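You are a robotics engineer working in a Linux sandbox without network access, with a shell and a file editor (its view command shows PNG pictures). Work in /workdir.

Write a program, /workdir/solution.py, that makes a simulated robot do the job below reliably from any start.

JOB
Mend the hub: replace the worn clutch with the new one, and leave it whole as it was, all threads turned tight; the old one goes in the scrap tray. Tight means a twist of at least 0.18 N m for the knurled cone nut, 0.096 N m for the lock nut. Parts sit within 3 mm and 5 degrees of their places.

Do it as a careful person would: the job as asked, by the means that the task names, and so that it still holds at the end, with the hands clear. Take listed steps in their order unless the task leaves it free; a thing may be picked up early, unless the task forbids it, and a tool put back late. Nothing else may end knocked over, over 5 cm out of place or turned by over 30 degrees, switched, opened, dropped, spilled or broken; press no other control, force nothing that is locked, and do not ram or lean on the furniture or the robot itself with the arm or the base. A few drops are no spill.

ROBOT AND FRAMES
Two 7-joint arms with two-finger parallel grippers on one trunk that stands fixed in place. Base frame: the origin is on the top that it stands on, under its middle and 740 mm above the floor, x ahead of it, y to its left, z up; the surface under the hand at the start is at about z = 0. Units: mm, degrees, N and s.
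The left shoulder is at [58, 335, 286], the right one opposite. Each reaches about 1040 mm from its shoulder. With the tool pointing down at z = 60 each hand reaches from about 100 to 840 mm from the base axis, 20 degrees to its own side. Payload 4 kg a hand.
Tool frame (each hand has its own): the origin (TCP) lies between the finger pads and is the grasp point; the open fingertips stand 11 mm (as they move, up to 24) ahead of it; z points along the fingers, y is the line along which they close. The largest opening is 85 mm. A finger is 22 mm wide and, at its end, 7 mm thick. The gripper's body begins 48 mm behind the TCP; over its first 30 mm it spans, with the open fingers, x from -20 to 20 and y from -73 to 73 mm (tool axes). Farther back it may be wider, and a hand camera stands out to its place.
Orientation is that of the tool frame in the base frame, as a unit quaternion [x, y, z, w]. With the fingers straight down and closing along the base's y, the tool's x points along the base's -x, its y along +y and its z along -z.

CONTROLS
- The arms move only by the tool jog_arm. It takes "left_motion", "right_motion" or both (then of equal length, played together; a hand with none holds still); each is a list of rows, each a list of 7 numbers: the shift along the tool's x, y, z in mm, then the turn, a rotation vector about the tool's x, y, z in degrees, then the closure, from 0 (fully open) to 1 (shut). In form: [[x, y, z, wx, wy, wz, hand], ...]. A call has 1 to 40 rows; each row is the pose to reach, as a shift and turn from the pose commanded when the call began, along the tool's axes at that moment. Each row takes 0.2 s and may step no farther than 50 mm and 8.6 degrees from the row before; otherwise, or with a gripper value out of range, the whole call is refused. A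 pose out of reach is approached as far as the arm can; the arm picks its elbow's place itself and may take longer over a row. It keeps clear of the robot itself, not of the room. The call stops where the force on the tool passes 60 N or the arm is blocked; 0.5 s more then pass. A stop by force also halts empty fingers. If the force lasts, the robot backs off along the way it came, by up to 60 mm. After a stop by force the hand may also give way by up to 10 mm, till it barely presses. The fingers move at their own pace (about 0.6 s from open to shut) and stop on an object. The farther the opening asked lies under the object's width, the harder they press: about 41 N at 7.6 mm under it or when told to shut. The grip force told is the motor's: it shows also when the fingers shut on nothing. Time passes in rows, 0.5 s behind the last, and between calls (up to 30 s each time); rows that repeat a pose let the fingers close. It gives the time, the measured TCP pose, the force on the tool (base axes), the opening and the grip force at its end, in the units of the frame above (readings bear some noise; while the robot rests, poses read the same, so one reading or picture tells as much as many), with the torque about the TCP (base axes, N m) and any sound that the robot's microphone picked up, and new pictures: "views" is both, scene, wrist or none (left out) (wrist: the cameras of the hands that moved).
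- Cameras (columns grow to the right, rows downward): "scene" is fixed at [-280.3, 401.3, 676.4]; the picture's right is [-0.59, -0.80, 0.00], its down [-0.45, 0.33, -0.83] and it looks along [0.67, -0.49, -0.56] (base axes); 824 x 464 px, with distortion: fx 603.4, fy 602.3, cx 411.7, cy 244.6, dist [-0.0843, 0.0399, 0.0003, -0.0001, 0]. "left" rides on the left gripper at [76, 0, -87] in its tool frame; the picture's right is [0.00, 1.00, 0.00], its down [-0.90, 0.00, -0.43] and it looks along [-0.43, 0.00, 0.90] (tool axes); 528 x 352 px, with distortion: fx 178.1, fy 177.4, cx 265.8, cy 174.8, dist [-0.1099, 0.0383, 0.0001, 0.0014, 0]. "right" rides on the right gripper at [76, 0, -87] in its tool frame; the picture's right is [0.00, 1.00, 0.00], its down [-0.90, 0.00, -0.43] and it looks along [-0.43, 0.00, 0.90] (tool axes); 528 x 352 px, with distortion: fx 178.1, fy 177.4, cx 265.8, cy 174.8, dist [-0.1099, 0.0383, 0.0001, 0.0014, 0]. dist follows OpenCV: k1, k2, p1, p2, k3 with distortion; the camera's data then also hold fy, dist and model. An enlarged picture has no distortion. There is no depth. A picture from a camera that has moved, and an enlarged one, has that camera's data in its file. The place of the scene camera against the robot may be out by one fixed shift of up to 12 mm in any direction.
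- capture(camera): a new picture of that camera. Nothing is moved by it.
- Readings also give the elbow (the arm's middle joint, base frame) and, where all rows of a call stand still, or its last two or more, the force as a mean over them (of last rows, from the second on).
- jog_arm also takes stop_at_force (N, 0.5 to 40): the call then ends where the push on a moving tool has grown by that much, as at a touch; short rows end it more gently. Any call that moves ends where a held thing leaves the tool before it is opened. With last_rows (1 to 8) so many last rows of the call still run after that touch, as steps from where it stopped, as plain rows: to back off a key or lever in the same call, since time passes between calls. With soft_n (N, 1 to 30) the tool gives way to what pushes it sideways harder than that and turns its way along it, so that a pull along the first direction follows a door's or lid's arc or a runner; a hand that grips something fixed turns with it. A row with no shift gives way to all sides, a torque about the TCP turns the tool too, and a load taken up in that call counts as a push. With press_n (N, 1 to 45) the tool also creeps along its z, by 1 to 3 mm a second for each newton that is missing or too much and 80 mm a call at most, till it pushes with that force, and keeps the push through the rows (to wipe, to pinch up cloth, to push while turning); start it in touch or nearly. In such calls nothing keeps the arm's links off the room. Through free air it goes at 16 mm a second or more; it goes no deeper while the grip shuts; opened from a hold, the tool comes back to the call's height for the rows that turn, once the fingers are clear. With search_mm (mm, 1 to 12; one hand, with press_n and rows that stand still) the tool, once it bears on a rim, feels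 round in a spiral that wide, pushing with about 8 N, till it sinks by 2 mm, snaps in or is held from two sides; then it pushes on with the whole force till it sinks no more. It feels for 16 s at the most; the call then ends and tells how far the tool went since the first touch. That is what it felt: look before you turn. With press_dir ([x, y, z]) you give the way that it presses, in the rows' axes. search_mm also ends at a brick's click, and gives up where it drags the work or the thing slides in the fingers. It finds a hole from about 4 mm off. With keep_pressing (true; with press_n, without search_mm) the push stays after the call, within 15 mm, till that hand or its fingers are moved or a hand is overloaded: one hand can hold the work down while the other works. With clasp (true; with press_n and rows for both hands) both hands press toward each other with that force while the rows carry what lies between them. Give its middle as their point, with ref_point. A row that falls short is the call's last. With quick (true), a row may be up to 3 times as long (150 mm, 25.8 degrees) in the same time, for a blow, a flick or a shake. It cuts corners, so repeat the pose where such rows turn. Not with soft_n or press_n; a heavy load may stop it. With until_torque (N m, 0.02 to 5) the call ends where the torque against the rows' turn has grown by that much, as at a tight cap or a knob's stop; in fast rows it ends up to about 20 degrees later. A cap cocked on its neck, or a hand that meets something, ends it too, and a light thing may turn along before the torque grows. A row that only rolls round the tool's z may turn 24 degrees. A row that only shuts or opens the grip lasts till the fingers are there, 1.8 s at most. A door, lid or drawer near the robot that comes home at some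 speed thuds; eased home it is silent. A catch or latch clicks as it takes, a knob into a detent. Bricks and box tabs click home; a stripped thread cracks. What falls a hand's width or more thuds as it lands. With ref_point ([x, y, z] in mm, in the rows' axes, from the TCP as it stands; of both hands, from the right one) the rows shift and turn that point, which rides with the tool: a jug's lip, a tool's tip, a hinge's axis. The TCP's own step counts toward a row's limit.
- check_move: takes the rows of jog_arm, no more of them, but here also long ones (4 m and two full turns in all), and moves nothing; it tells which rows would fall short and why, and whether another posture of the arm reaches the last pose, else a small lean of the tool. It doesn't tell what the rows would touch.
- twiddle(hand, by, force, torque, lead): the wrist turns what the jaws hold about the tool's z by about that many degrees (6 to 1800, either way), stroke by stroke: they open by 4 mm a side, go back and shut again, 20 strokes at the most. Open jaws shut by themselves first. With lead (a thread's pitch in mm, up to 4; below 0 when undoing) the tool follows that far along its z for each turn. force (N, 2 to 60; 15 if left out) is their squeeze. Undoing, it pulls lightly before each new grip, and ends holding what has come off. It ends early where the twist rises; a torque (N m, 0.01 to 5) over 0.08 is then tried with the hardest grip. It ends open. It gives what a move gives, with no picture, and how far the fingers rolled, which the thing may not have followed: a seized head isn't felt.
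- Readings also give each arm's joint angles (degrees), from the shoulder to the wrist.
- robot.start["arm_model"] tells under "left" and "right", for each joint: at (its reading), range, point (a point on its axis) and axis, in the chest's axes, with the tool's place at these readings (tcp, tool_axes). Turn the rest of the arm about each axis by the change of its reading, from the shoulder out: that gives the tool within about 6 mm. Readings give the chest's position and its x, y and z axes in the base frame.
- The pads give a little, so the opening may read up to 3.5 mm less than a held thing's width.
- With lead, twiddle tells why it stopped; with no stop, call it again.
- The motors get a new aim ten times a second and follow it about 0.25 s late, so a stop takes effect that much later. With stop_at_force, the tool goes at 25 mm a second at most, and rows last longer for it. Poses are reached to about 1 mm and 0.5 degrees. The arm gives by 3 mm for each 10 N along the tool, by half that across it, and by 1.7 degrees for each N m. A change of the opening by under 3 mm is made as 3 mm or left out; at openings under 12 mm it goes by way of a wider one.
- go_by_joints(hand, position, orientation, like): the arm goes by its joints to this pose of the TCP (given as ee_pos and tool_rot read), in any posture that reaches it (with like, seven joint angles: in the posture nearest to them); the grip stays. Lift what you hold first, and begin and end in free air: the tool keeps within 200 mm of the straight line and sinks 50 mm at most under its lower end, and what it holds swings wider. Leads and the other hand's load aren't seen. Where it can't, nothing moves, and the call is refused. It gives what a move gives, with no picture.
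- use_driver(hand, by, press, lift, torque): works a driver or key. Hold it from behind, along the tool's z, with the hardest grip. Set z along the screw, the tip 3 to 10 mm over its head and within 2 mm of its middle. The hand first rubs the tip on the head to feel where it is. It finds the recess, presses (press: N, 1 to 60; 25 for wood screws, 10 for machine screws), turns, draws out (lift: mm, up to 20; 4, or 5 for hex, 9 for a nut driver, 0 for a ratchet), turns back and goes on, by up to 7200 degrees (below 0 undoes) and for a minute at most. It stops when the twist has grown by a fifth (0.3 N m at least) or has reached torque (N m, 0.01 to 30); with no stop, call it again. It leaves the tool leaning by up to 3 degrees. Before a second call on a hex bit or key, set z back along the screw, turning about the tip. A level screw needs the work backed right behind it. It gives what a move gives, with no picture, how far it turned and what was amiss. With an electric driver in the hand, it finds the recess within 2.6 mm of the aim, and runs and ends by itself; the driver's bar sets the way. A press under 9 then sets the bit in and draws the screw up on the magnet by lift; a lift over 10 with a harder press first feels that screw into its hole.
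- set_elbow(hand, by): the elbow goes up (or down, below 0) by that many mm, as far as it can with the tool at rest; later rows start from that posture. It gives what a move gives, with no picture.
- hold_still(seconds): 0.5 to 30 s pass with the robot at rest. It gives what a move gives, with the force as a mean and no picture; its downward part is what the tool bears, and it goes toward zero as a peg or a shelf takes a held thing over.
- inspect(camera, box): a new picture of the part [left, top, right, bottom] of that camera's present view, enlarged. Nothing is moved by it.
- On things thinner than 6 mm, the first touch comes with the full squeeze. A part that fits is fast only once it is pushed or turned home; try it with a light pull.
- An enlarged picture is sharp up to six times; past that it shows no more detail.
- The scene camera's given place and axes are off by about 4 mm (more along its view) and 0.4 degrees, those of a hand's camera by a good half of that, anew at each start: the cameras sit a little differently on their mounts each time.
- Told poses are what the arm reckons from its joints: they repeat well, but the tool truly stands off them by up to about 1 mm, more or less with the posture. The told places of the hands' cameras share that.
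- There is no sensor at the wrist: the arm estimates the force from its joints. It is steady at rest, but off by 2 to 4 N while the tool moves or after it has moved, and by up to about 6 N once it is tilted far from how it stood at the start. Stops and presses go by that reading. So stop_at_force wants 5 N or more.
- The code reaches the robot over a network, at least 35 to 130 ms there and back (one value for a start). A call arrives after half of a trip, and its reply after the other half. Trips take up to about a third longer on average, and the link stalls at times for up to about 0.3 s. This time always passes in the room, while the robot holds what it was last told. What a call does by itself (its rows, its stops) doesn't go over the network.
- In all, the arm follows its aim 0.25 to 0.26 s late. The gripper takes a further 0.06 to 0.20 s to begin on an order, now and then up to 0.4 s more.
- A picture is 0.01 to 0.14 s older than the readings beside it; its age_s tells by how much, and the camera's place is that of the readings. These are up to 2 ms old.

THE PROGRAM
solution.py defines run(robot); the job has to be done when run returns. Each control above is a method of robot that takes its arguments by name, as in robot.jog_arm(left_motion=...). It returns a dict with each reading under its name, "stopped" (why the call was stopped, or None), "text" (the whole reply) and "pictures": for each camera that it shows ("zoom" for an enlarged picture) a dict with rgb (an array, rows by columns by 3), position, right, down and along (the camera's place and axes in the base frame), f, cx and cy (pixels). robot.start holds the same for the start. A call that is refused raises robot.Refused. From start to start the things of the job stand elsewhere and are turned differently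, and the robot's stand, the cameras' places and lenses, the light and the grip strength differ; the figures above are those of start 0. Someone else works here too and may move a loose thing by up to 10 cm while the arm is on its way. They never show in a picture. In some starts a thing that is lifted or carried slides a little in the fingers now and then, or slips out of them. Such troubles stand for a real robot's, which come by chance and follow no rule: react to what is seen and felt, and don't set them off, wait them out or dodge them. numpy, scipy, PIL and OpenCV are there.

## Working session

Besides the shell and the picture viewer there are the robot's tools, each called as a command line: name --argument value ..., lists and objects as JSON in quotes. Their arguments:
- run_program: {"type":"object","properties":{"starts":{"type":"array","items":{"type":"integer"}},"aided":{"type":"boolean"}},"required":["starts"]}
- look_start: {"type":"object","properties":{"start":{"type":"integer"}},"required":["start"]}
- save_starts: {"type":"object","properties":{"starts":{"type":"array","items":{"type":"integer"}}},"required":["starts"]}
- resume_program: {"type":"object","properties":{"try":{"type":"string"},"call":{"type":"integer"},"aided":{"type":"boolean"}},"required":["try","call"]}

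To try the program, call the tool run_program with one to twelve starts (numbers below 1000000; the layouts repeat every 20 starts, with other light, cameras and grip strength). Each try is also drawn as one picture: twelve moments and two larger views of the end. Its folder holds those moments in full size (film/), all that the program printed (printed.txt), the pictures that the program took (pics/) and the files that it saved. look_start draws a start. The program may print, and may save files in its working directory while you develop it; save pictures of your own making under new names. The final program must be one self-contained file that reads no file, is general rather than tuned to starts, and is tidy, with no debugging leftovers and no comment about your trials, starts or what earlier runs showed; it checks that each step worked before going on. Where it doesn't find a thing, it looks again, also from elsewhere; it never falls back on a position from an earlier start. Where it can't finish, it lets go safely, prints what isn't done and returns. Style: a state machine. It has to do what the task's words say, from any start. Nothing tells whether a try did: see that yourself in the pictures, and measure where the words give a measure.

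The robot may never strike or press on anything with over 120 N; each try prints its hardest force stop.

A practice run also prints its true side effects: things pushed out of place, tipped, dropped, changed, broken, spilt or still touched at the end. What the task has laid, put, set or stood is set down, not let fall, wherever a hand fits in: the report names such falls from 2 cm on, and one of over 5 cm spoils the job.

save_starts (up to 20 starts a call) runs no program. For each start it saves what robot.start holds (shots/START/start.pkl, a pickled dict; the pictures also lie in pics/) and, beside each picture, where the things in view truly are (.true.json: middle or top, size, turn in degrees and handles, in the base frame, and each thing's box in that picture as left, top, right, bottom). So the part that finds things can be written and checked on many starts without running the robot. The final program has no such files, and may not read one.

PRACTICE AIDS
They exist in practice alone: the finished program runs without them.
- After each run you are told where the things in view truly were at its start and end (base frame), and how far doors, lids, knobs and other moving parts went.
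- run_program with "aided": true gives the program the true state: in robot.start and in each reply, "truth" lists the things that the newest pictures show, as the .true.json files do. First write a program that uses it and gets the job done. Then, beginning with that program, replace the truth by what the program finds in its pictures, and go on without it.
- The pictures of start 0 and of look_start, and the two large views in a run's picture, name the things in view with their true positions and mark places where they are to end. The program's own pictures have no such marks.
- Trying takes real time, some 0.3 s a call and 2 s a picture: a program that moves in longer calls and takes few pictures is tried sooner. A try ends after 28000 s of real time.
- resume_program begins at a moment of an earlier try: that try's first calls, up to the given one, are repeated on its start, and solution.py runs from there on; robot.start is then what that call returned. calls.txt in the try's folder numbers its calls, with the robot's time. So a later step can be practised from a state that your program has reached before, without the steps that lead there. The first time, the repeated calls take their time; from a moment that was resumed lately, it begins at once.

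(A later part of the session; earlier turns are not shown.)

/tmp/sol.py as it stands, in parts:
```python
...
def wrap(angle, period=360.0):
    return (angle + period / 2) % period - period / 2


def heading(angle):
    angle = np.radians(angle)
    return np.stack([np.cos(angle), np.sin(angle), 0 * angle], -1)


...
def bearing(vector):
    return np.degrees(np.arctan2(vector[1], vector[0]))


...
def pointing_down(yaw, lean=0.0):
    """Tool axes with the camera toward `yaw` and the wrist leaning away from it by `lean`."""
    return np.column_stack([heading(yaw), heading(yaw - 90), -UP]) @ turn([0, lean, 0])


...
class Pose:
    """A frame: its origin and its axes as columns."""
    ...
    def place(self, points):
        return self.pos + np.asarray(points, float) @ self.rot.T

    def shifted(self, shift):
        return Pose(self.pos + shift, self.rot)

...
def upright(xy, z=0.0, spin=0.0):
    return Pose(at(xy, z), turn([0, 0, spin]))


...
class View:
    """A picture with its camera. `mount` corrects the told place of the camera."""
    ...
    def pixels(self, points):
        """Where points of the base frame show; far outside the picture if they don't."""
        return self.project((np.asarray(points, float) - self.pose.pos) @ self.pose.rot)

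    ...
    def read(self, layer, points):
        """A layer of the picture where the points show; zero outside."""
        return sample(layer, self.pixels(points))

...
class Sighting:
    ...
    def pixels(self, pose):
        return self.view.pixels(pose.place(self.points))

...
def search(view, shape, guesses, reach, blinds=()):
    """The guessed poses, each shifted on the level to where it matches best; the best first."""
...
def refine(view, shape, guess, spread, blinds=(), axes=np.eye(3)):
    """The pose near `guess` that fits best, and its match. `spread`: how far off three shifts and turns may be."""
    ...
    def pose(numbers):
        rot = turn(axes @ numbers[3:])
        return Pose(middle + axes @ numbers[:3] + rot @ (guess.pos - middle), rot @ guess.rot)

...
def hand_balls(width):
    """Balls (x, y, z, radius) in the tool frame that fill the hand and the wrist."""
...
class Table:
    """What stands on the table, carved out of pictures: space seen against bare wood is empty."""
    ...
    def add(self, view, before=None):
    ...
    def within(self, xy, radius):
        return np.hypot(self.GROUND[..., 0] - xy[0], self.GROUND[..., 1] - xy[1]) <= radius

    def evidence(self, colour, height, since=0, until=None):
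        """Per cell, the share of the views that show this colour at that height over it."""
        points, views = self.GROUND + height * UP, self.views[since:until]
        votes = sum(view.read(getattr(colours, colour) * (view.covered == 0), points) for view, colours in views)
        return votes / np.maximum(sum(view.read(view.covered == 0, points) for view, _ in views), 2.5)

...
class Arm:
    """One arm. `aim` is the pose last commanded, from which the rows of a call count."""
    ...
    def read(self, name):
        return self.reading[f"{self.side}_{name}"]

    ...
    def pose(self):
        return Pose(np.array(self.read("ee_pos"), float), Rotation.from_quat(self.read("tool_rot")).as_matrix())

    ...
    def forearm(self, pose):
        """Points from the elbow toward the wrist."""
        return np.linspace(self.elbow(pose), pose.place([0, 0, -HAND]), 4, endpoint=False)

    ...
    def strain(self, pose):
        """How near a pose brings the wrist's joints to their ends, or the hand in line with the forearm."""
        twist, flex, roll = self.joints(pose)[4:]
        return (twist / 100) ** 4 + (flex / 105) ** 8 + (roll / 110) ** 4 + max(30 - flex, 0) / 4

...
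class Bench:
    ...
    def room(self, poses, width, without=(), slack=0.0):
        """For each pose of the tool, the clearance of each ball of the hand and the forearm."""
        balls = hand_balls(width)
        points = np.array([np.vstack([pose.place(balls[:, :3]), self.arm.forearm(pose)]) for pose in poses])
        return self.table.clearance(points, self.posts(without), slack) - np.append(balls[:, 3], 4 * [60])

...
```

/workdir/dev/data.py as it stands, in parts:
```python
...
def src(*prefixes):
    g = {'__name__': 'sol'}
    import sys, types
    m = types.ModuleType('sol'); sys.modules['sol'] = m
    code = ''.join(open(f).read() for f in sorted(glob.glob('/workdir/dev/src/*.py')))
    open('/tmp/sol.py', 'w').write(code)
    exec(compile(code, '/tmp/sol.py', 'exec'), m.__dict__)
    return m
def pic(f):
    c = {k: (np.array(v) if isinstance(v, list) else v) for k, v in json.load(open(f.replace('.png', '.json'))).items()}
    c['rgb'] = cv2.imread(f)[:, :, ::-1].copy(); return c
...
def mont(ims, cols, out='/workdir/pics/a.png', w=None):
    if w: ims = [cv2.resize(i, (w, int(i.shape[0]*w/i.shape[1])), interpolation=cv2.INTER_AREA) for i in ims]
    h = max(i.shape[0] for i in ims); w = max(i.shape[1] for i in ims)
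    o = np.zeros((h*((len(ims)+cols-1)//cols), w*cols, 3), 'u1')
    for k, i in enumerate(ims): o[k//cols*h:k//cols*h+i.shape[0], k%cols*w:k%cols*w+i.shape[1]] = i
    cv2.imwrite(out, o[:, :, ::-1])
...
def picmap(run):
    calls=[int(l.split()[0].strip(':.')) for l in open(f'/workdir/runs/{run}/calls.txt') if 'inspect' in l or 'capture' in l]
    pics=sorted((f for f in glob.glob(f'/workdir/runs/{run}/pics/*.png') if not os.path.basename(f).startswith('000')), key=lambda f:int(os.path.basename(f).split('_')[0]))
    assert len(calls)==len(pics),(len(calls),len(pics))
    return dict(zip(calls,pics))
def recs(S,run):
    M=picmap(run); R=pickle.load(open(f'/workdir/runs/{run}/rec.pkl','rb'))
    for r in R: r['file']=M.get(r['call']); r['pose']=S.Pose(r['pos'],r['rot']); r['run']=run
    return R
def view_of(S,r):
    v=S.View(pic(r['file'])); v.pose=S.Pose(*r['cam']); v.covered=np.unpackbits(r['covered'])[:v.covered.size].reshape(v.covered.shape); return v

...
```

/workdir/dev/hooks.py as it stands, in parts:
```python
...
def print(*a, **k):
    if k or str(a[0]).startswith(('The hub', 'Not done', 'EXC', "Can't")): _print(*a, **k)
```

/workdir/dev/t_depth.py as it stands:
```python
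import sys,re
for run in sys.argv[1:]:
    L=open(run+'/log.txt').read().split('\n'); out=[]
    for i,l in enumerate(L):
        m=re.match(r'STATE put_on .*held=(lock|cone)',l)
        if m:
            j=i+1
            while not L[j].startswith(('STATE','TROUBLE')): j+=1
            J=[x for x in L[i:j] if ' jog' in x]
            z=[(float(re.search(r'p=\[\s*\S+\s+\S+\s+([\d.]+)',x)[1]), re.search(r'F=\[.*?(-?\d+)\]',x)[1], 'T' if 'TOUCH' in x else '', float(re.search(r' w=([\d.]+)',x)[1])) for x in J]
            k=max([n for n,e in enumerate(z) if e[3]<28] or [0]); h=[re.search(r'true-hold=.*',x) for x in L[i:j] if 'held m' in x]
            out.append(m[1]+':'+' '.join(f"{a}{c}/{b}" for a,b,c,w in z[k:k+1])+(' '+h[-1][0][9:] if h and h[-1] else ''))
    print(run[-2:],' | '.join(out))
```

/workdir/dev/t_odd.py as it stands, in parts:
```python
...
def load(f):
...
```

View /workdir/runs/024_start68/film/06_377s.png

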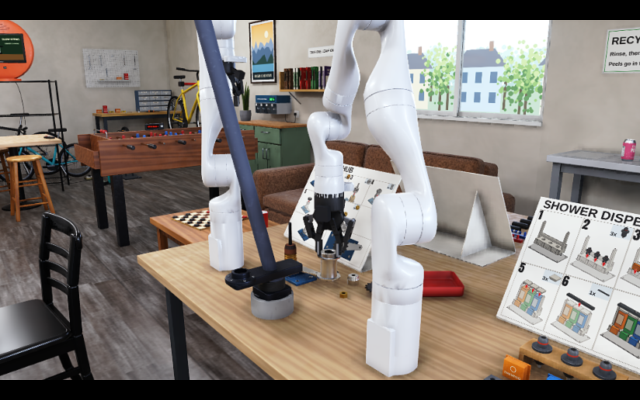

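```bash
cd /workdir && python3 - <<'EOF'
import sys; sys.path.insert(0,'dev')
from data import *
S=src(); M=picmap('024_start68'); ks=sorted(M); print(ks[:22])
ims=[]
for k in ks[:5]+[169]:
    c=pic(M[k]); v=S.View(c); im=c['rgb'].copy()
    for p,col in (((190,20,25),(255,0,255)),((256,-4,12),(0,255,0))):
        u=v.pixels(np.array(p,float)); cv2.circle(im,tuple(int(t) for t in u),12,col,1)
    cv2.putText(im,str(k),(4,16),0,.55,(255,255,0),2); ims.append(im)
mont(ims,3)
EOF
sed -n '1,/STATE unscrew/p' runs/024_start68/log.txt | grep -E "STATE|ODD|SEE new|TRAY" | cut -c1-200
```

```text
[6, 9, 12, 15, 18, 20, 24, 28, 32, 36, 43, 48, 55, 75, 84, 89, 95, 115, 124, 129, 135, 146]
STATE survey #0 t=0 stack=5 held=None
STATE find_hub #15 t=35 stack=5 held=None
STATE measure_hub #20 t=45 stack=5 held=None
STATE find_tray #36 t=63 stack=5 held=None
   TRAY True [ 395.  -162.5    0. ] err=[-1.   2.5]
STATE search_for #43 t=73 stack=5 held=None
   ODD new clutch 0 [[260, 0], [140, -490], [540, -370], [100, -280], [260, -490], [120, 310], [440, -110], [350, 440]]
   #48 SEE new clutch table m=0.50 [254.7  -3.4  12. ] tilt=0 az=0 err=[-1.3  0.6  0. ] ttilt=0 tyaw=178.0 
   #48 SEE new clutch table m=0.50 [254.7  -3.4  12. ] tilt=0 az=0 err=[-1.3  0.6  0. ] ttilt=0 tyaw=178.0 
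STATE unscrew #48 t=78 stack=5 held=None
```

View /workdir/pics/a.png

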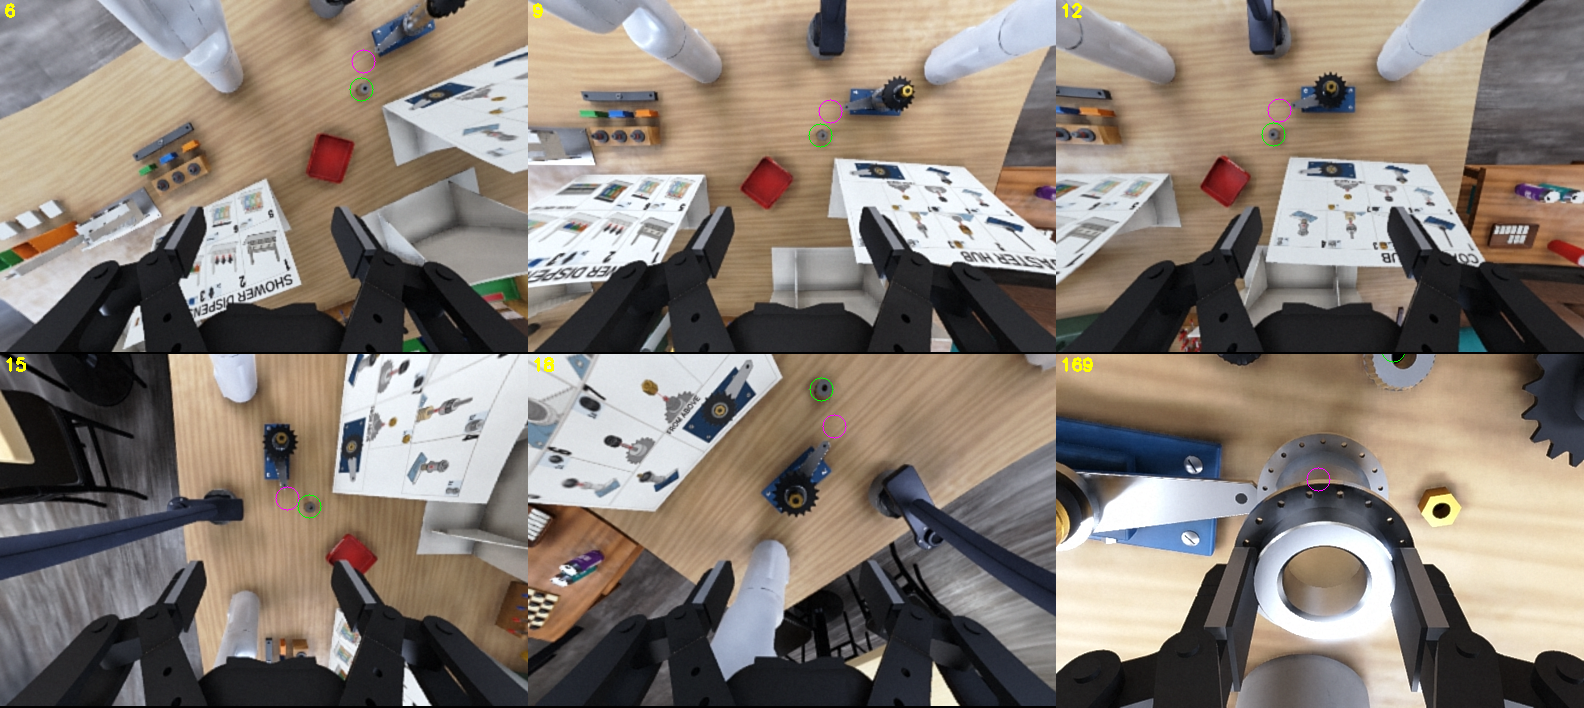

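```bash
cd /workdir && python3 - <<'EOF'
import sys; sys.path.insert(0,'dev')
from data import *
S=src()
for s in (60,61,62,63,65,67,68,69,70,72):
    f=sorted(glob.glob(f'runs/024_start{s}/odd*.pkl'),key=lambda f:int(f.split('odd')[1][:-4]))[0]; d=pickle.load(open(f,'rb'))
    lo,hi=d['bounds']; G=S.Table.GROUND; c=G[(lo==40)]-d['hub']
    u=np.linalg.svd(c,full_matrices=False)[2][0]; print(s,d['hub'][:2],'along',round(float(S.wrap(S.bearing(u),180))),'extent',(c@u).min().round(),(c@u).max().round())
# brake arm tip from picture 169 of start 68
R=recs(S,'024_start68'); r=next(r for r in R if r['call']==169); v=view_of(S,r)
def back(px,z):
    d=v.pose.rot@np.r_[(np.array(px)-v.centre)/v.focal,1]; return v.pose.pos+d*(z-v.pose.pos[2])/d[2]
for name,px,z in (('tip',(1256-1056,498-352),31),('hole',(1241-1056,498-352),31),('plate corner',(1220-1056,430-352),8),('plate corner2',(1215-1056,556-352),8)): print(name,back(px,z)-r['hub'])
EOF
awk '/STATE search_for #290/,0' runs/024_start68/log.txt | grep -E "STATE|jog|set|go_|TROUBLE|check" | python3 -c "
import sys,re
for l in sys.stdin:
    m=re.search(r'F=\[(.*?)\]',l)
    if not m or max(abs(int(x)) for x in m[1].split())>=6 or 'stopped' in l: print(l.rstrip()[:200])
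" | head -50; grep -B6 -A8 "stopped short" runs/024_start67/log.txt | cut -c1-220
```

```text
60 [210.27  99.48] along 85 extent -110.0 102.0
61 [210.36  49.47] along 85 extent -101.0 111.0
62 [159.27 100.04] along 86 extent -110.0 101.0
63 [209.94  99.15] along 79 extent -103.0 105.0
65 [210.55  50.44] along 86 extent -102.0 110.0
67 [450.07  89.47] along 2 extent -110.0 100.0
68 [159.44 150.45] along 74 extent -104.0 107.0
69 [209.45 100.77] along 86 extent -102.0 110.0
70 [209.85  -0.18] along 85 extent -110.0 101.0
72 [210.23  50.22] along 85 extent -102.0 101.0
tip [ 19.35 -99.19  31.  ]
hole [ 18.08 -91.99  31.  ]
plate corner [ 43.03 -74.84   8.  ]
plate corner2 [-34.76 -76.8    8.  ]
STATE search_for #290 t=464 stack=1 held=None
STATE take_off #326 t=532 stack=1 held=None
STATE scrap #336 t=558 stack=0 held=worn clutch
  #348 jog10 t=578 p=[ 398.4 -155.4   31.8] yaw=240 ln=35.2 F=[3 2 1] w=32.8 g=39 q3567=[26, -6, 71, -148] ez=515 the right wrist leant on something, up to 24 N | stopped in row 10 : TOUCH
STATE pick_up #352 t=581 stack=0 held=None
STATE put_on #366 t=600 stack=0 held=new clutch
  #377 jog18 t=620 p=[166.6 144.2  98.1] yaw=140 ln=38.2 F=[2 0 0] w=31.3 g=34 q3567=[-18, -47, 38, 124] ez=602 stopped in row 18 : TOUCH
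STATE pick_up #381 t=624 stack=1 held=None
STATE set_down #395 t=644 stack=1 held=shell
STATE search_for #404 t=658 stack=1 held=None
STATE pick_up #412 t=664 stack=1 held=None
STATE set_down #426 t=696 stack=1 held=shell
  #432 jog7 t=704 p=[229.8  11.   44.5] yaw=270 ln=45.2 F=[2 2 7] w=43.2 g=37 q3567=[44, -18, 89, -141] ez=442
STATE pick_up #436 t=708 stack=1 held=None
  #451 jog6 t=728 p=[236.7   9.1 112.4] yaw=-90 ln=0.0 F=[ 0  0 -1] w=34.8 g=0 q3567=[2, -1, 39, -151] ez=665 stopped in row 6 : the held thing left the tool; the commanded pose is now the measured on
TROUBLE pick_up the part has left the fingers
STATE give_up #451 t=728 stack=1 held=shell
STATE recover #451 t=728 stack=1 held=shell
   APPROACH n=24 got=0
   TRAY True [ 100.  -127.5    0. ] err=[ 0.  -0.5]
  #193 jog11 t=411 p=[  80.6 -143.3  228.9] yaw=115 ln=23.2 F=[2 0 0] w=32.6 g=39 q3567=[28, 0, 45, 40] ez=648 
  #194 jog11 t=415 p=[ 106.7 -126.5  229.6] yaw=190 ln=35.2 F=[2 0 0] w=32.6 g=39 q3567=[84, 15, 73, 94] ez=565 
  #195 set0 t=417 p=[ 106.8 -126.2  229.6] yaw=190 ln=35.2 F=[ 2  1 -1] w=32.3 g=39 q3567=[113, -5, 72, 130] ez=673 
  #196 jog6 t=419 p=[ 107.7 -125.   107.1] yaw=190 ln=34.8 F=[ 0 -1 -1] w=32.3 g=39 q3567=[95, 39, 62, 82] ez=453 
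TROUBLE scrap the right arm stopped short: no room
  TRUTH lock nut [290.  10.   5.] 0; cone nut [240.  90.   6.] 0; sprocket [290. 211.  16.] 0; shell [140. 150.  37.] 0; new clutch [426. 210.  12.] 0; worn clutch [ 101. -126.   91.] 1
STATE recover #198 t=419 stack=0 held=worn clutch
STATE scrap #199 t=420 stack=0 held=worn clutch
  #201 jog5 t=423 p=[ 109.3 -125.   229.8] yaw=190 ln=35.0 F=[ 1  0 -1] w=32.3 g=39 q3567=[77, 22, 77, 83] ez=513 
  #202 set0 t=426 p=[ 109.4 -125.   229.9] yaw=190 ln=34.9 F=[ 0  0 -2] w=32.3 g=39 q3567=[114, -6, 72, 131] ez=674 
  #203 jog14 t=429 p=[ 111.3 -182.7  229.8] yaw=100 ln=12.1 F=[ 0  1 -1] w=32.3 g=40 q3567=[156, -27, 92, 130] ez=564 
  #204 set0 t=431 p=[ 111.  -182.5  229.9] yaw=100 ln=12.2 F=[ 0  1 -1] w=32.3 g=39 q3567=[160, -24, 72, 97] ez=635 
   APPROACH n=24 got=0
```

```bash
cd /workdir && ls dev; grep -l "odd" dev/*.py; sed -n '/STATE scrap #336/,/STATE pick_up #352/p' runs/024_start68/log.txt | cut -c1-170; sed -n '/STATE scrap #186/,/STATE pick_up/p' runs/024_start67/log.txt | cut -c1-150 | grep -v TRUTH; python3 - <<'EOF'
import sys; sys.path.insert(0,'dev')
from data import *
S=src(); ims=[]
for s in (60,61,62,63,65,67,68,69,70,72):
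    run=f'024_start{s}'; M=picmap(run); d=pickle.load(open(sorted(glob.glob(f'runs/{run}/odd*.pkl'))[0],'rb'))
    v=S.View(pic(M[sorted(M)[4]])); line=np.arange(-130,130,0.8)
    P=d['hub']+np.stack(np.meshgrid(-line,-line,[31.0],indexing='ij'),-1)[:,:,0]
    ims.append(v.read(v.rgb,P).astype('u1'))
mont(ims,5)
EOF
```

```text
build.sh
data.py
e1.py
e2.py
e3.py
e4.py
e5.py
e6.py
e7.py
e8.py
e9.py
ed.py
exp_grip.py
hooks.py
kin.py
lib.py
meas.py
mk.sh
mont.py
src
src_v1
src_v2
src_v4
src_v5
sum.sh
sum2.sh
t_cal.py
t_col.py
t_cone.py
t_crop.py
t_depth.py
t_dims.py
t_find.py
t_fit.py
t_hub.py
t_ident.py
t_map.py
t_odd.py
t_odd2.py
t_over.py
t_show.py
tr.sh
x1.py
x2.py
x3.py
dev/hooks.py
dev/t_odd.py
dev/t_odd2.py
STATE scrap #336 t=558 stack=0 held=worn clutch
  #338 jog2 t=560 p=[165.1 145.9 230.1] yaw=140 ln=35.1 F=[ 2  1 -2] w=32.8 g=39 q3567=[-4, -41, 57, 107] ez=666 
  #339 jog15 t=563 p=[ 385.1 -218.5  229.6] yaw=80 ln=11.8 F=[0 2 0] w=32.8 g=40 q3567=[20, -17, 55, 83] ez=703 
   APPROACH n=24 got=0
   TRAY True [ 395.  -162.5    0. ] err=[-1.   2.5]
  #343 jog14 t=568 p=[ 392.1 -186.8  230.5] yaw=-20 ln=23.6 F=[-1  1  0] w=32.8 g=39 q3567=[16, 28, 44, -78] ez=705 
  #344 jog14 t=572 p=[ 398.8 -156.3  230.2] yaw=240 ln=35.1 F=[ 2  1 -1] w=32.8 g=38 q3567=[29, 1, 96, -146] ez=610 
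  #345 jog6 t=574 p=[ 398.5 -155.8   76.3] yaw=240 ln=35.1 F=[2 2 0] w=32.8 g=39 q3567=[27, -4, 76, -148] ez=543 
   APPROACH n=24 got=0
   #347 SEE worn clutch held m=0.88 [ 394.7 -161.2   61. ] tilt=0 az=100 err=[-0.3  0.8 -0. ] ttilt=0 tyaw=10.0 seen-hold=[-0.3  0.5 -0.4] pitch=-0.2 true-hold=[ 0.1 -0.1
  #348 jog10 t=578 p=[ 398.4 -155.4   31.8] yaw=240 ln=35.2 F=[3 2 1] w=32.8 g=39 q3567=[26, -6, 71, -148] ez=515 the right wrist leant on something, up to 24 N | stopped
  #349 jog1 t=579 p=[ 398.4 -155.4   31.8] yaw=240 ln=35.2 F=[3 2 0] w=49.9 g=0 q3567=[26, -6, 71, -148] ez=515 
  #350 jog3 t=580 p=[ 398.9 -156.    86.7] yaw=240 ln=35.0 F=[1 1 0] w=49.9 g=0 q3567=[28, -4, 77, -147] ez=549 
   #352 SEE worn clutch table m=0.82 [ 394.8 -160.9   16. ] tilt=0 az=100 err=[-0.2  0.1 -0. ] ttilt=0 tyaw=10.0 
   #352 SEE worn clutch table m=0.83 [ 394.8 -160.9   15.9] tilt=0 az=100 err=[-0.2  0.1 -0.1] ttilt=0 tyaw=10.0 
STATE pick_up #352 t=581 stack=0 held=None
STATE scrap #186 t=400 stack=0 held=worn clutch
  #188 jog2 t=402 p=[442.3  90.7 230.6] yaw=-10 ln=35.2 F=[ 2  0 -2] w=32.6 g=39 q3567=[17, 31, 53, -90] ez=639 
  #189 jog16 t=406 p=[  53.2 -162.2  229.1] yaw=40 ln=12.0 F=[ 2  0 -2] w=32.6 g=40 q3567=[-11, 9, 57, -72] ez=683 
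   APPROACH n=24 got=0
   TRAY True [ 100.  -127.5    0. ] err=[ 0.  -0.5]
  #193 jog11 t=411 p=[  80.6 -143.3  228.9] yaw=115 ln=23.2 F=[2 0 0] w=32.6 g=39 q3567=[28, 0, 45, 40] ez=648 
  #194 jog11 t=415 p=[ 106.7 -126.5  229.6] yaw=190 ln=35.2 F=[2 0 0] w=32.6 g=39 q3567=[84, 15, 73, 94] ez=565 
  #195 set0 t=417 p=[ 106.8 -126.2  229.6] yaw=190 ln=35.2 F=[ 2  1 -1] w=32.3 g=39 q3567=[113, -5, 72, 130] ez=673 
  #196 jog6 t=419 p=[ 107.7 -125.   107.1] yaw=190 ln=34.8 F=[ 0 -1 -1] w=32.3 g=39 q3567=[95, 39, 62, 82] ez=453 
TROUBLE scrap the right arm stopped short: no room
STATE recover #198 t=419 stack=0 held=worn clutch
STATE scrap #199 t=420 stack=0 held=worn clutch
  #201 jog5 t=423 p=[ 109.3 -125.   229.8] yaw=190 ln=35.0 F=[ 1  0 -1] w=32.3 g=39 q3567=[77, 22, 77, 83] ez=513 
  #202 set0 t=426 p=[ 109.4 -125.   229.9] yaw=190 ln=34.9 F=[ 0  0 -2] w=32.3 g=39 q3567=[114, -6, 72, 131] ez=674 
  #203 jog14 t=429 p=[ 111.3 -182.7  229.8] yaw=100 ln=12.1 F=[ 0  1 -1] w=32.3 g=40 q3567=[156, -27, 92, 130] ez=564 
  #204 set0 t=431 p=[ 111.  -182.5  229.9] yaw=100 ln=12.2 F=[ 0  1 -1] w=32.3 g=39 q3567=[160, -24, 72, 97] ez=635 
   APPROACH n=24 got=0
   TRAY True [  97.5 -127.5    0. ] err=[-2.5 -0.5]
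  #208 jog12 t=436 p=[ 106.5 -128.4  229.6] yaw=170 ln=35.4 F=[ 2  1 -1] w=32.3 g=39 q3567=[114, -17, 68, 134] ez=695 
  #209 jog6 t=438 p=[ 105.1 -128.3   77. ] yaw=170 ln=35.4 F=[ 2  0 -2] w=32.3 g=39 q3567=[125, 16, 32, 108] ez=573 
  #210 set0 t=439 p=[ 105.6 -128.3   77.1] yaw=170 ln=35.4 F=[ 2  0 -2] w=32.3 g=39 q3567=[125, 16, 32, 108] ez=573 
   APPROACH n=8 got=0
   #212 SEE worn clutch held m=0.87 [  98.2 -127.5   60.5] tilt=0 az=180 err=[ 0.2 -0.5 -0.5] ttilt=0 tyaw=0.0 seen-hold=[-0.4 -0.6  0.2] pitch=-0.3 t
  #213 jog10 t=443 p=[ 105.6 -128.2   31.8] yaw=170 ln=35.4 F=[1 0 0] w=32.3 g=39 q3567=[124, 43, 29, 84] ez=494 stopped in row 10 : TOUCH 
  #214 jog1 t=444 p=[ 105.5 -128.3   31.7] yaw=170 ln=35.4 F=[1 0 0] w=49.6 g=0 q3567=[124, 43, 29, 84] ez=494 
  #215 jog3 t=445 p=[ 105.9 -129.    86.8] yaw=170 ln=35.2 F=[ 2 -2 -1] w=49.6 g=0 q3567=[110, 32, 38, 86] ez=528 
   #217 SEE worn clutch table m=0.81 [  97.9 -127.    16. ] tilt=0 az=-180 err=[-0.1  0.  -0. ] ttilt=0 tyaw=-1.0 
   #217 SEE worn clutch table m=0.83 [  97.9 -127.    15.9] tilt=0 az=-180 err=[-0.1  0.  -0.1] ttilt=0 tyaw=-1.0 
STATE pick_up #217 t=446 stack=0 held=None
```

View /workdir/pics/a.png

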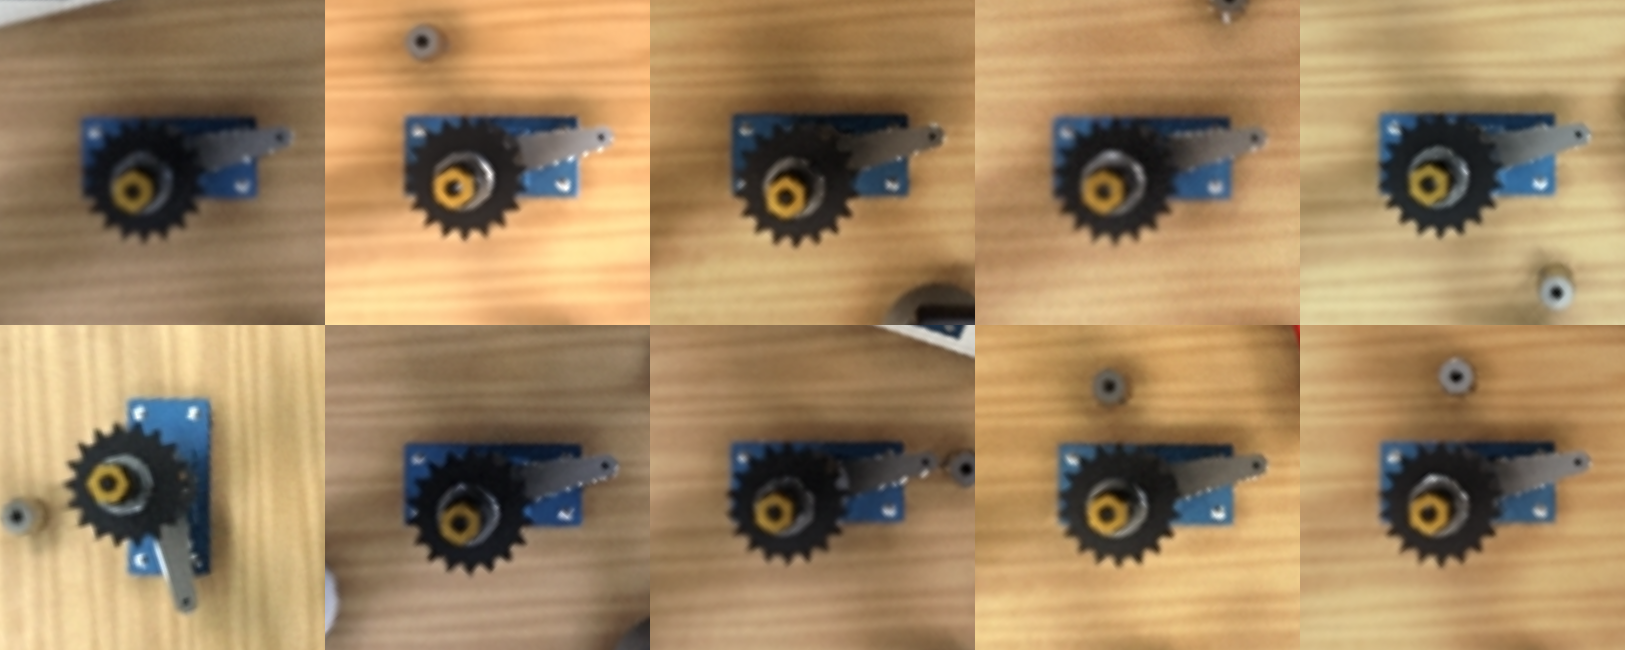

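```bash
cd /workdir && cat dev/t_odd2.py | head -30
```

```text
import sys; sys.path.insert(0,'/workdir/dev')
from t_odd import *
ims=[]
for f in sys.argv[1:]:
    b,d,tr=load(f); part=P[d['part']]; t=b.table; r=b.odd_spots(part,d['since'],d.get('moved',d['since']>0))
    odd=t.evidence('odd',min(part.shape.height,45)*0.7,d['since'])
    im=np.dstack([odd*255,odd*255,np.maximum(odd*255,np.minimum(t.heights,150))]).clip(0,255).astype('u1')
    im=cv2.resize(im,None,fx=4,fy=4,interpolation=cv2.INTER_NEAREST)
    uv=lambda p:(int((p[1]+600)*0.4+2),int((p[0]+200)*0.4+2))
    for k,p in enumerate(r[:8]): cv2.putText(im,str(k),uv(p),0,0.5,(255,0,0),2)
    cv2.circle(im,uv(tr),14,(0,255,0),1); ims.append(im)
mont(ims,2)
```

```bash
cd /workdir && sed -n 1,30p dev/t_odd.py
```

```text
import sys; sys.path.insert(0,'/workdir/dev')
from data import *
S=src()
P={p.name:p for p in (*S.MENDED,S.WORN_CLUTCH)}
def load(f):
    run=f.split('/')[-2]; d=pickle.load(open(f,'rb')); M=picmap(run)
    b=S.Bench(None); b.hub=d['hub']; b.tray=S.Pose(*d['tray']); b.places={P[k]:S.Pose(*v) for k,v in d['places'].items()}
    t=b.table; rb=t.rebuild; t.rebuild=lambda:None; V=[]
    for k,v in enumerate(d['views']):
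        call,pos,rot,cov=v[:4]
        w=S.View(pic(M[call] if call else f'/workdir/runs/{run}/pics/000_{"left" if k==0 else "right"}.png')); w.pose=S.Pose(pos,rot); w.covered=np.unpackbits(cov)[:w.covered.size].reshape(w.covered.shape)
        if k>=d['since']>0:
            for part,pose in b.places.items(): w.cover(pose.place(part.shape.middle + 1.15 * (part.shape.corners - part.shape.middle)))
        V.append(w); t.add(w, V[v[4]] if len(v)>4 and v[4] is not None else None)
    t.rebuild=rb; t.bound(t.within(b.hub,85),highest=20); t.bound(b.in_tray(t.GROUND,20),highest=0)
    if 'bounds' in d: t.lowest,t.highest=d['bounds']; t.rebuild()
    tr=d['truth']['centre'] if d['truth'] else truth0(int(run.split('start')[1]))['clutch']
    return b,d,np.array(tr)
if __name__=='__main__':
  for f in sys.argv[1:]:
    b,d,tr=load(f); r=b.odd_spots(P[d['part']],d['since'],d.get('moved',d['since']>0))
    k=next((k for k,p in enumerate(r) if S.distance(p,tr)<35),None)
    print(f[5:],d['part'],d['since'],len(d['views']),'truth',tr,'rank',k,'of',len(r),'off',k is not None and round(S.distance(r[k],tr)))
```

```bash
cd /workdir && cat > dev/t_room.py <<'EOF'
import sys; sys.path.insert(0,'/workdir/dev')
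from t_odd import *
def arm():
    a=S.Arm.__new__(S.Arm); a.shoulder=np.array([58.,-335,286]); a.roll=0; a.opening=50; a.reading={'right_width':32}; a.side='right'; return a
def bench(run):
    f=sorted(glob.glob(f'/workdir/runs/{run}/odd*.pkl'),key=lambda f:int(f.split('odd')[-1][:-4]))[0]
    b,d,_=load(f); b.arm=arm(); return b
EOF
python3 - <<'EOF'
import sys; sys.path.insert(0,'dev')
from t_room import *
for s in (60,61,62,63,65,67,68,69,70,72):
    b=bench(f'024_start{s}'); t=b.table; t.views=t.views[:6]; blue=t.evidence('blue',10); out=[]
    for th in (0.25,0.4):
        pl=t.GROUND[(blue>th)&t.within(b.hub,95)]; _,sd,an=cv2.minAreaRect(pl[:,:2].astype('f4')); out.append((len(pl),round(an+90*(sd[0]<sd[1])),np.round(sd)))
    print(s,out)
    if s==68:
        for yaw in (240,27,60,-20):
            p=S.Pose(np.array([398.4,-155.4,31.8]),S.pointing_down(yaw,35)); r=b.room([p.shifted(k*S.UP) for k in (0,40,100)],50,(),5)
            print(yaw,'room',r[0].round().astype(int),'cost',(np.maximum(40-r,0)**2).sum()/100,'strain',b.arm.strain(p))
        im=cv2.resize(np.minimum(t.heights,255).astype('u1'),None,fx=6,fy=6,interpolation=cv2.INTER_NEAREST); im=np.dstack([im]*3)
        p=S.Pose(np.array([398.4,-155.4,31.8]),S.pointing_down(240,35)); uv=lambda p:(int((p[1]+600)*0.6+3),int((p[0]+200)*0.6+3))
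        for x in S.hand_balls(50): cv2.circle(im,uv(p.place(x[:3])),int(x[3]*.6),(255,0,0),1)
        for x in b.arm.forearm(p): cv2.circle(im,uv(x),36,(0,255,0),1)
        c=np.array([431,242,0.]); 
        for sg in (-1,1): cv2.line(im,uv(c+210*S.heading(-93.)+sg*96*S.heading(-3.)),uv(c-210*S.heading(-93.)+sg*96*S.heading(-3.)),(0,128,255),1)
        mont([im],1)
EOF
```

```text
60 [(38, 90, array([140.,  50.])), (24, 90, array([140.,  50.]))]
61 [(41, 90, array([130.,  60.])), (27, 90, array([ 50., 130.]))]
62 [(37, 90, array([140.,  50.])), (18, 90, array([130.,  50.]))]
63 [(39, 90, array([130.,  50.])), (21, 90, array([130.,  50.]))]
65 [(44, 90, array([ 60., 140.])), (30, 90, array([130.,  50.]))]
67 [(29, 180, array([ 50., 120.])), (15, 129, array([47., 81.]))]
68 [(45, 90, array([140.,  60.])), (32, 90, array([140.,  60.]))]
240 room [ 27  25  20  15  27  24  26  16  13  29  40  77  56  37  22  19  99  94 105 253 180 106  38] cost 45.33600191958554 strain 5.176452176167092
27 room [ 22  14  17  13  28  28  24  23  21  28  40  77 117 136 134 109  95  96 138 294 234 181 142] cost 36.856386142542554 strain 17.326813034411714
60 room [ 23  21  16  16  30  28  19  19  15  30  40  77  74  60  51  48  95  96 116 259 193 122  62] cost 36.26406741744142 strain 9.113174589343148
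-20 room [  9   5   3  10  29  26  29  16  12  28  40  77 117 147 157 167  97  96 138 182 164 162 163] cost 66.9098183819096 strain 7.5042172764923
69 [(39, 90, array([140.,  50.])), (23, 82, array([143.,  37.]))]
70 [(40, 72, array([142.,  57.])), (32, 90, array([140.,  50.]))]
72 [(43, 90, array([140.,  60.])), (27, 90, array([130.,  50.]))]
```

View /workdir/pics/a.png

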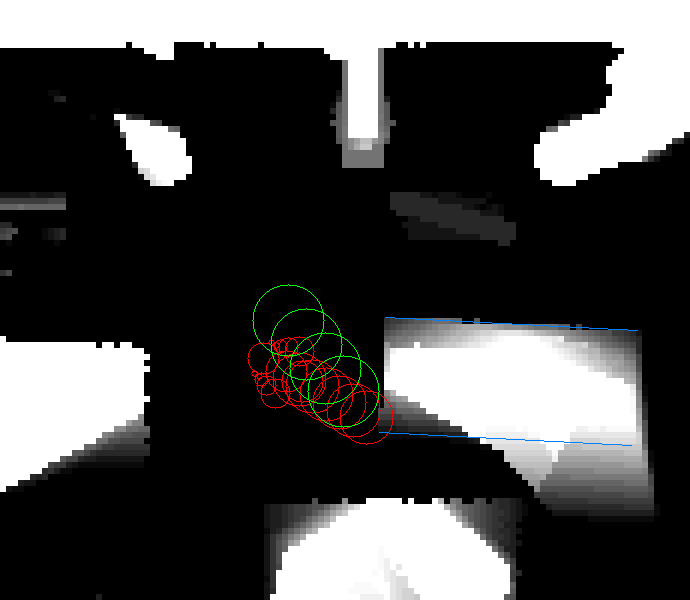

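```bash
cd /workdir && python3 - <<'EOF'
import sys; sys.path.insert(0,'dev')
from t_room import *
from scipy import ndimage
ims=[]
for s in (68,60,67,72):
    b=bench(f'024_start{s}'); t=b.table; row=[t.heights]
    for every in (2,1):
        solid=np.zeros(t.empty.shape,bool); layer=np.ones(t.empty.shape[:2],bool)
        for k in range(t.empty.shape[2]):
            if k%every==0: layer=ndimage.binary_dilation(layer,np.ones((3,3)) if every==2 else None)
            layer=layer&~t.empty[...,k]
            layer&=(t.highest>k*10)
            solid[...,k]=layer
        row.append(np.maximum((solid*(t.ZS+10)).max(2),t.lowest))
    tr=json.load(open(glob.glob(f'shots/{s%20}/pics/*scene.true.json')[0]))['things']
    for h in row:
        im=cv2.resize(np.minimum(h*0.85,255).astype('u1'),None,fx=4,fy=4,interpolation=cv2.INTER_NEAREST); im=np.dstack([im]*3)
        uv=lambda p:(int((p[1]+600)*0.4+2),int((p[0]+200)*0.4+2))
        for x in tr:
            if 'leaflet' in x['name']:
                c=np.array(x['centre'],float); a=S.heading(float(x['yaw'])); n=S.heading(x['yaw']+90.)
                cv2.polylines(im,[np.array([uv(c+i*210*a+j*96*n) for i,j in ((1,1),(1,-1),(-1,-1),(-1,1))])],True,(0,128,255),1)
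            if x['name'] in('clutch','lock nut'): cv2.circle(im,uv(x['centre']),6,(0,255,0),1)
        ims.append(im)
mont(ims,3)
EOF
```

```text
(no output)
```

View /workdir/pics/a.png

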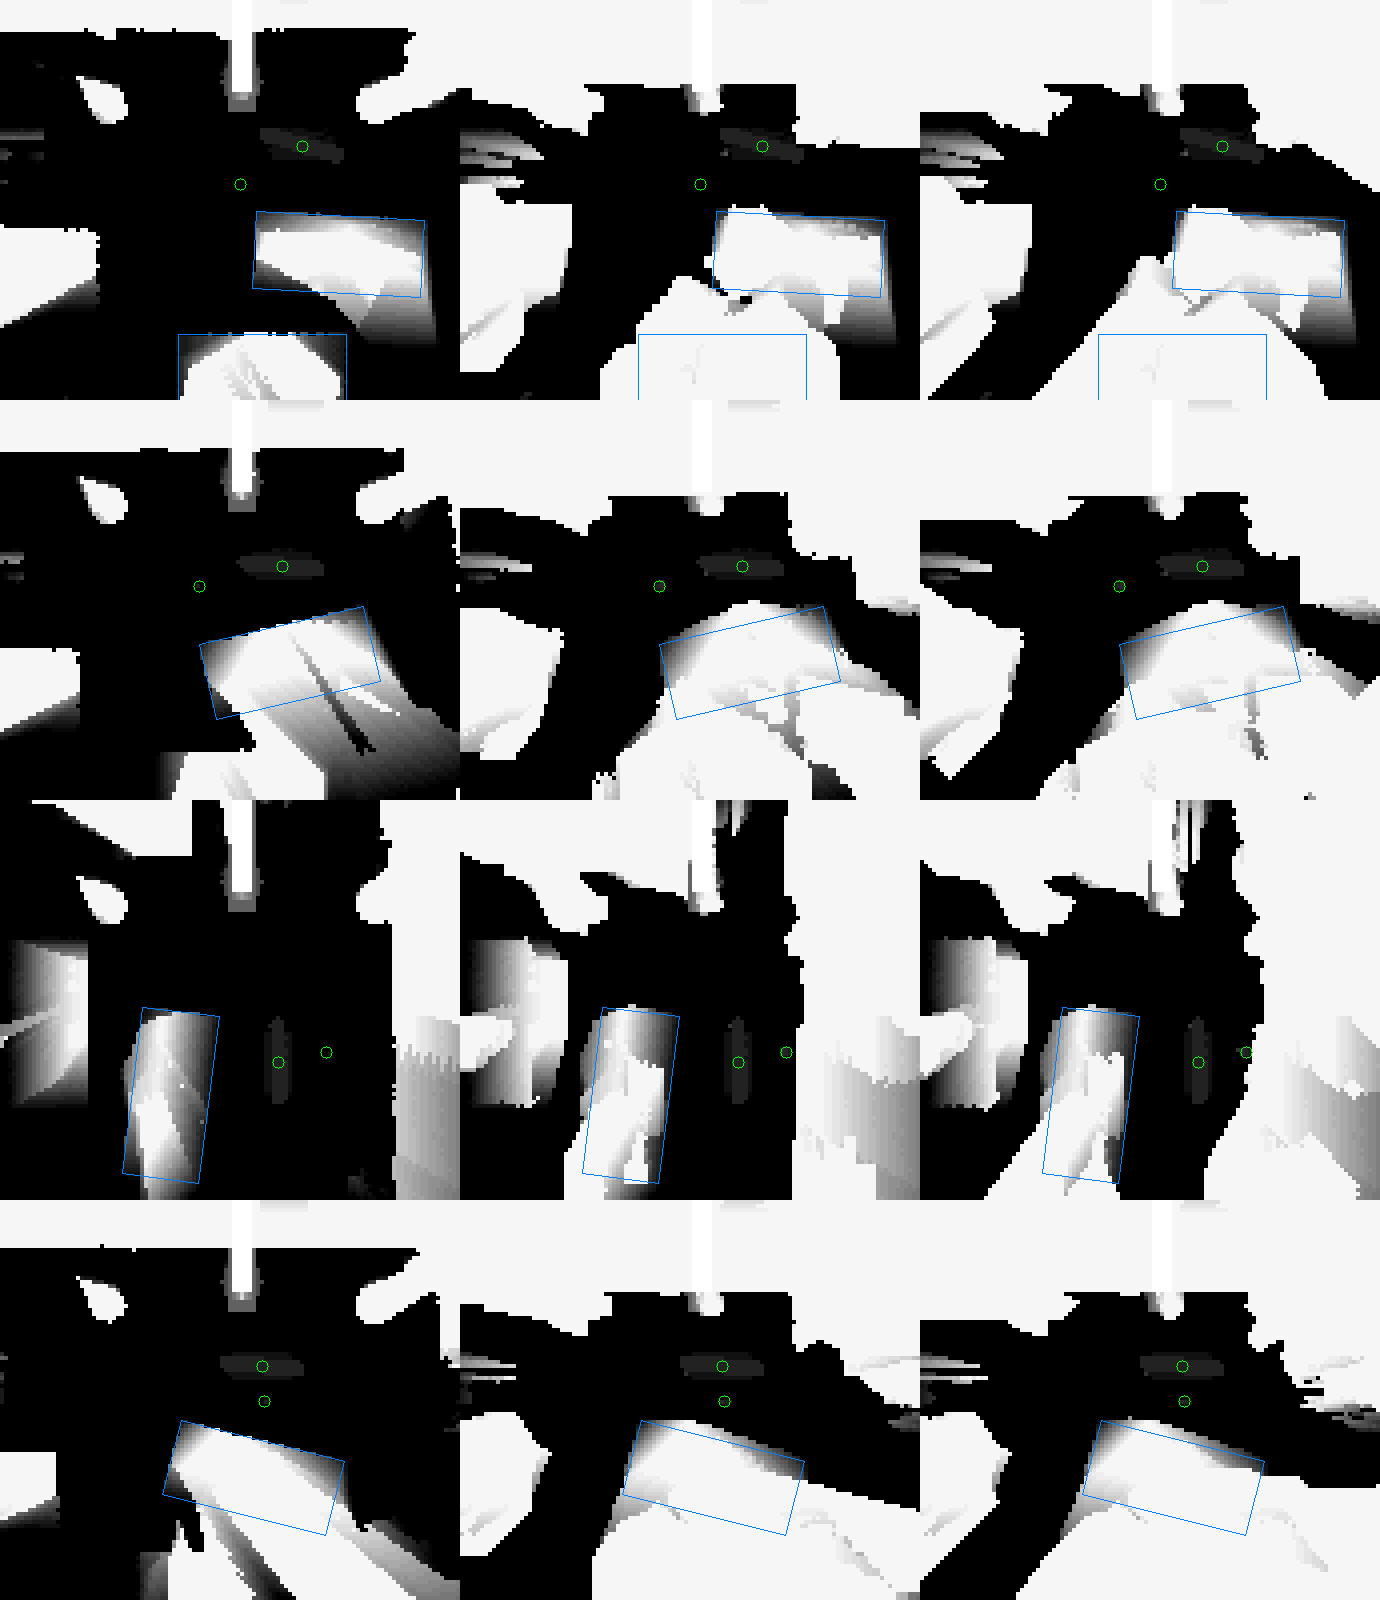

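```bash
cd /workdir && python3 - <<'EOF'
import sys; sys.path.insert(0,'dev')
from t_room import *
for s in (60,61,62,63,65,67,68,69,70,72):
    b=bench(f'024_start{s}'); t=b.table; t.views=t.views[:7]; out=[]
    for n in (6,7):
      blue=t.evidence('blue',10,until=n)
      for th in (0.25,0.4):
        pl=t.GROUND[(blue>th)&t.within(b.hub,95)]-b.hub
        out.append(min(range(0,180,2),key=lambda a:np.percentile(np.abs(pl@S.heading(a+90)),90)))
    print(s,out)
# parallax height on the axle: released nuts
for s in (60,61,62,63,65,67,69,70,72):
    R=recs(S,f'024_start{s}'); seen=set(); out=[]
    for r in R:
        if r['kind']=='hub' and 'nut' in r['part'] and r['state'] in('put_on','check') and r['call'] not in seen:
            seen.add(r['call']); v=view_of(S,r); p=P[r['part']]; bl=[(S.AXLE,S.upright(r['hub']))]
            fits=[S.refine(v,p.shape,S.upright(r['hub'],p.seat+k,r['pose'].spin),[.3,.3,1.5,.01,.01,4 if p.shape.sides else .01],bl) for k in (0,3,6,9)]
            pose,m=max(fits,key=S.BY_MATCH); out.append(f"{r['part'][:4]} {pose.pos[2]-p.seat:.1f} m={m:.2f} ({' '.join('%.2f'%f[1] for f in fits)}) true {r['truth']['centre'][2]-p.shape.height/2-p.seat:.0f}")
    print(s,' | '.join(out))
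EOF
```

```text
60 [84, 90, 84, 82]
61 [90, 96, 90, 90]
62 [90, 90, 84, 90]
63 [84, 82, 84, 82]
65 [96, 84, 96, 84]
67 [0, 8, 0, 0]
68 [90, 90, 90, 90]
69 [84, 90, 90, 84]
70 [84, 82, 84, 82]
72 [84, 82, 90, 80]
60 cone 5.9 m=0.39 (0.10 0.35 0.39 0.36) true 6 | lock 7.1 m=0.79 (0.16 0.74 0.79 0.79) true 6 | lock 0.7 m=0.67 (0.60 0.67 0.08 0.24) true 0
61 cone 6.2 m=0.37 (0.10 0.30 0.37 0.36) true 6 | lock 6.7 m=0.83 (0.07 0.78 0.83 0.83) true 6 | lock 0.5 m=0.84 (0.84 0.83 0.03 0.29) true 0
62 cone 5.4 m=0.42 (0.15 0.40 0.42 0.32) true 6 | lock 6.2 m=0.89 (0.11 0.83 0.88 0.89) true 6 | lock 0.6 m=0.82 (0.81 0.82 0.11 0.31) true 0
63 cone 6.3 m=0.47 (0.16 0.23 0.47 0.41) true 6 | lock 7.1 m=0.75 (0.14 0.69 0.70 0.75) true 6 | lock 0.9 m=0.73 (0.73 0.73 0.03 0.32) true 0
65 cone 6.0 m=0.37 (0.11 0.32 0.37 0.35) true 6 | lock 6.9 m=0.89 (0.19 0.82 0.87 0.89) true 6 | lock 0.4 m=0.87 (0.87 0.84 0.03 0.27) true 0
67 cone 5.7 m=0.38 (0.13 0.32 0.38 0.25) true 6 | lock 7.2 m=0.89 (0.17 0.87 0.87 0.89) true 6 | lock 0.1 m=0.80 (0.80 0.78 0.10 0.29) true 0
69 cone 4.0 m=0.32 (0.15 0.32 0.27 0.28) true 6 | lock 6.6 m=0.91 (0.20 0.86 0.91 0.88) true 6 | lock 0.5 m=0.84 (0.84 0.81 0.03 0.17) true 0
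70 cone 5.7 m=0.31 (0.10 0.30 0.31 0.28) true 6 | lock 6.4 m=0.83 (0.10 0.76 0.81 0.83) true 6 | lock 0.9 m=0.84 (0.84 0.84 0.07 0.29) true 0
72 cone 6.4 m=0.34 (0.13 0.27 0.34 0.32) true 6 | lock 6.8 m=0.87 (0.07 0.78 0.85 0.87) true 6 | lock 1.0 m=0.80 (0.76 0.80 0.05 0.26) true 0
```

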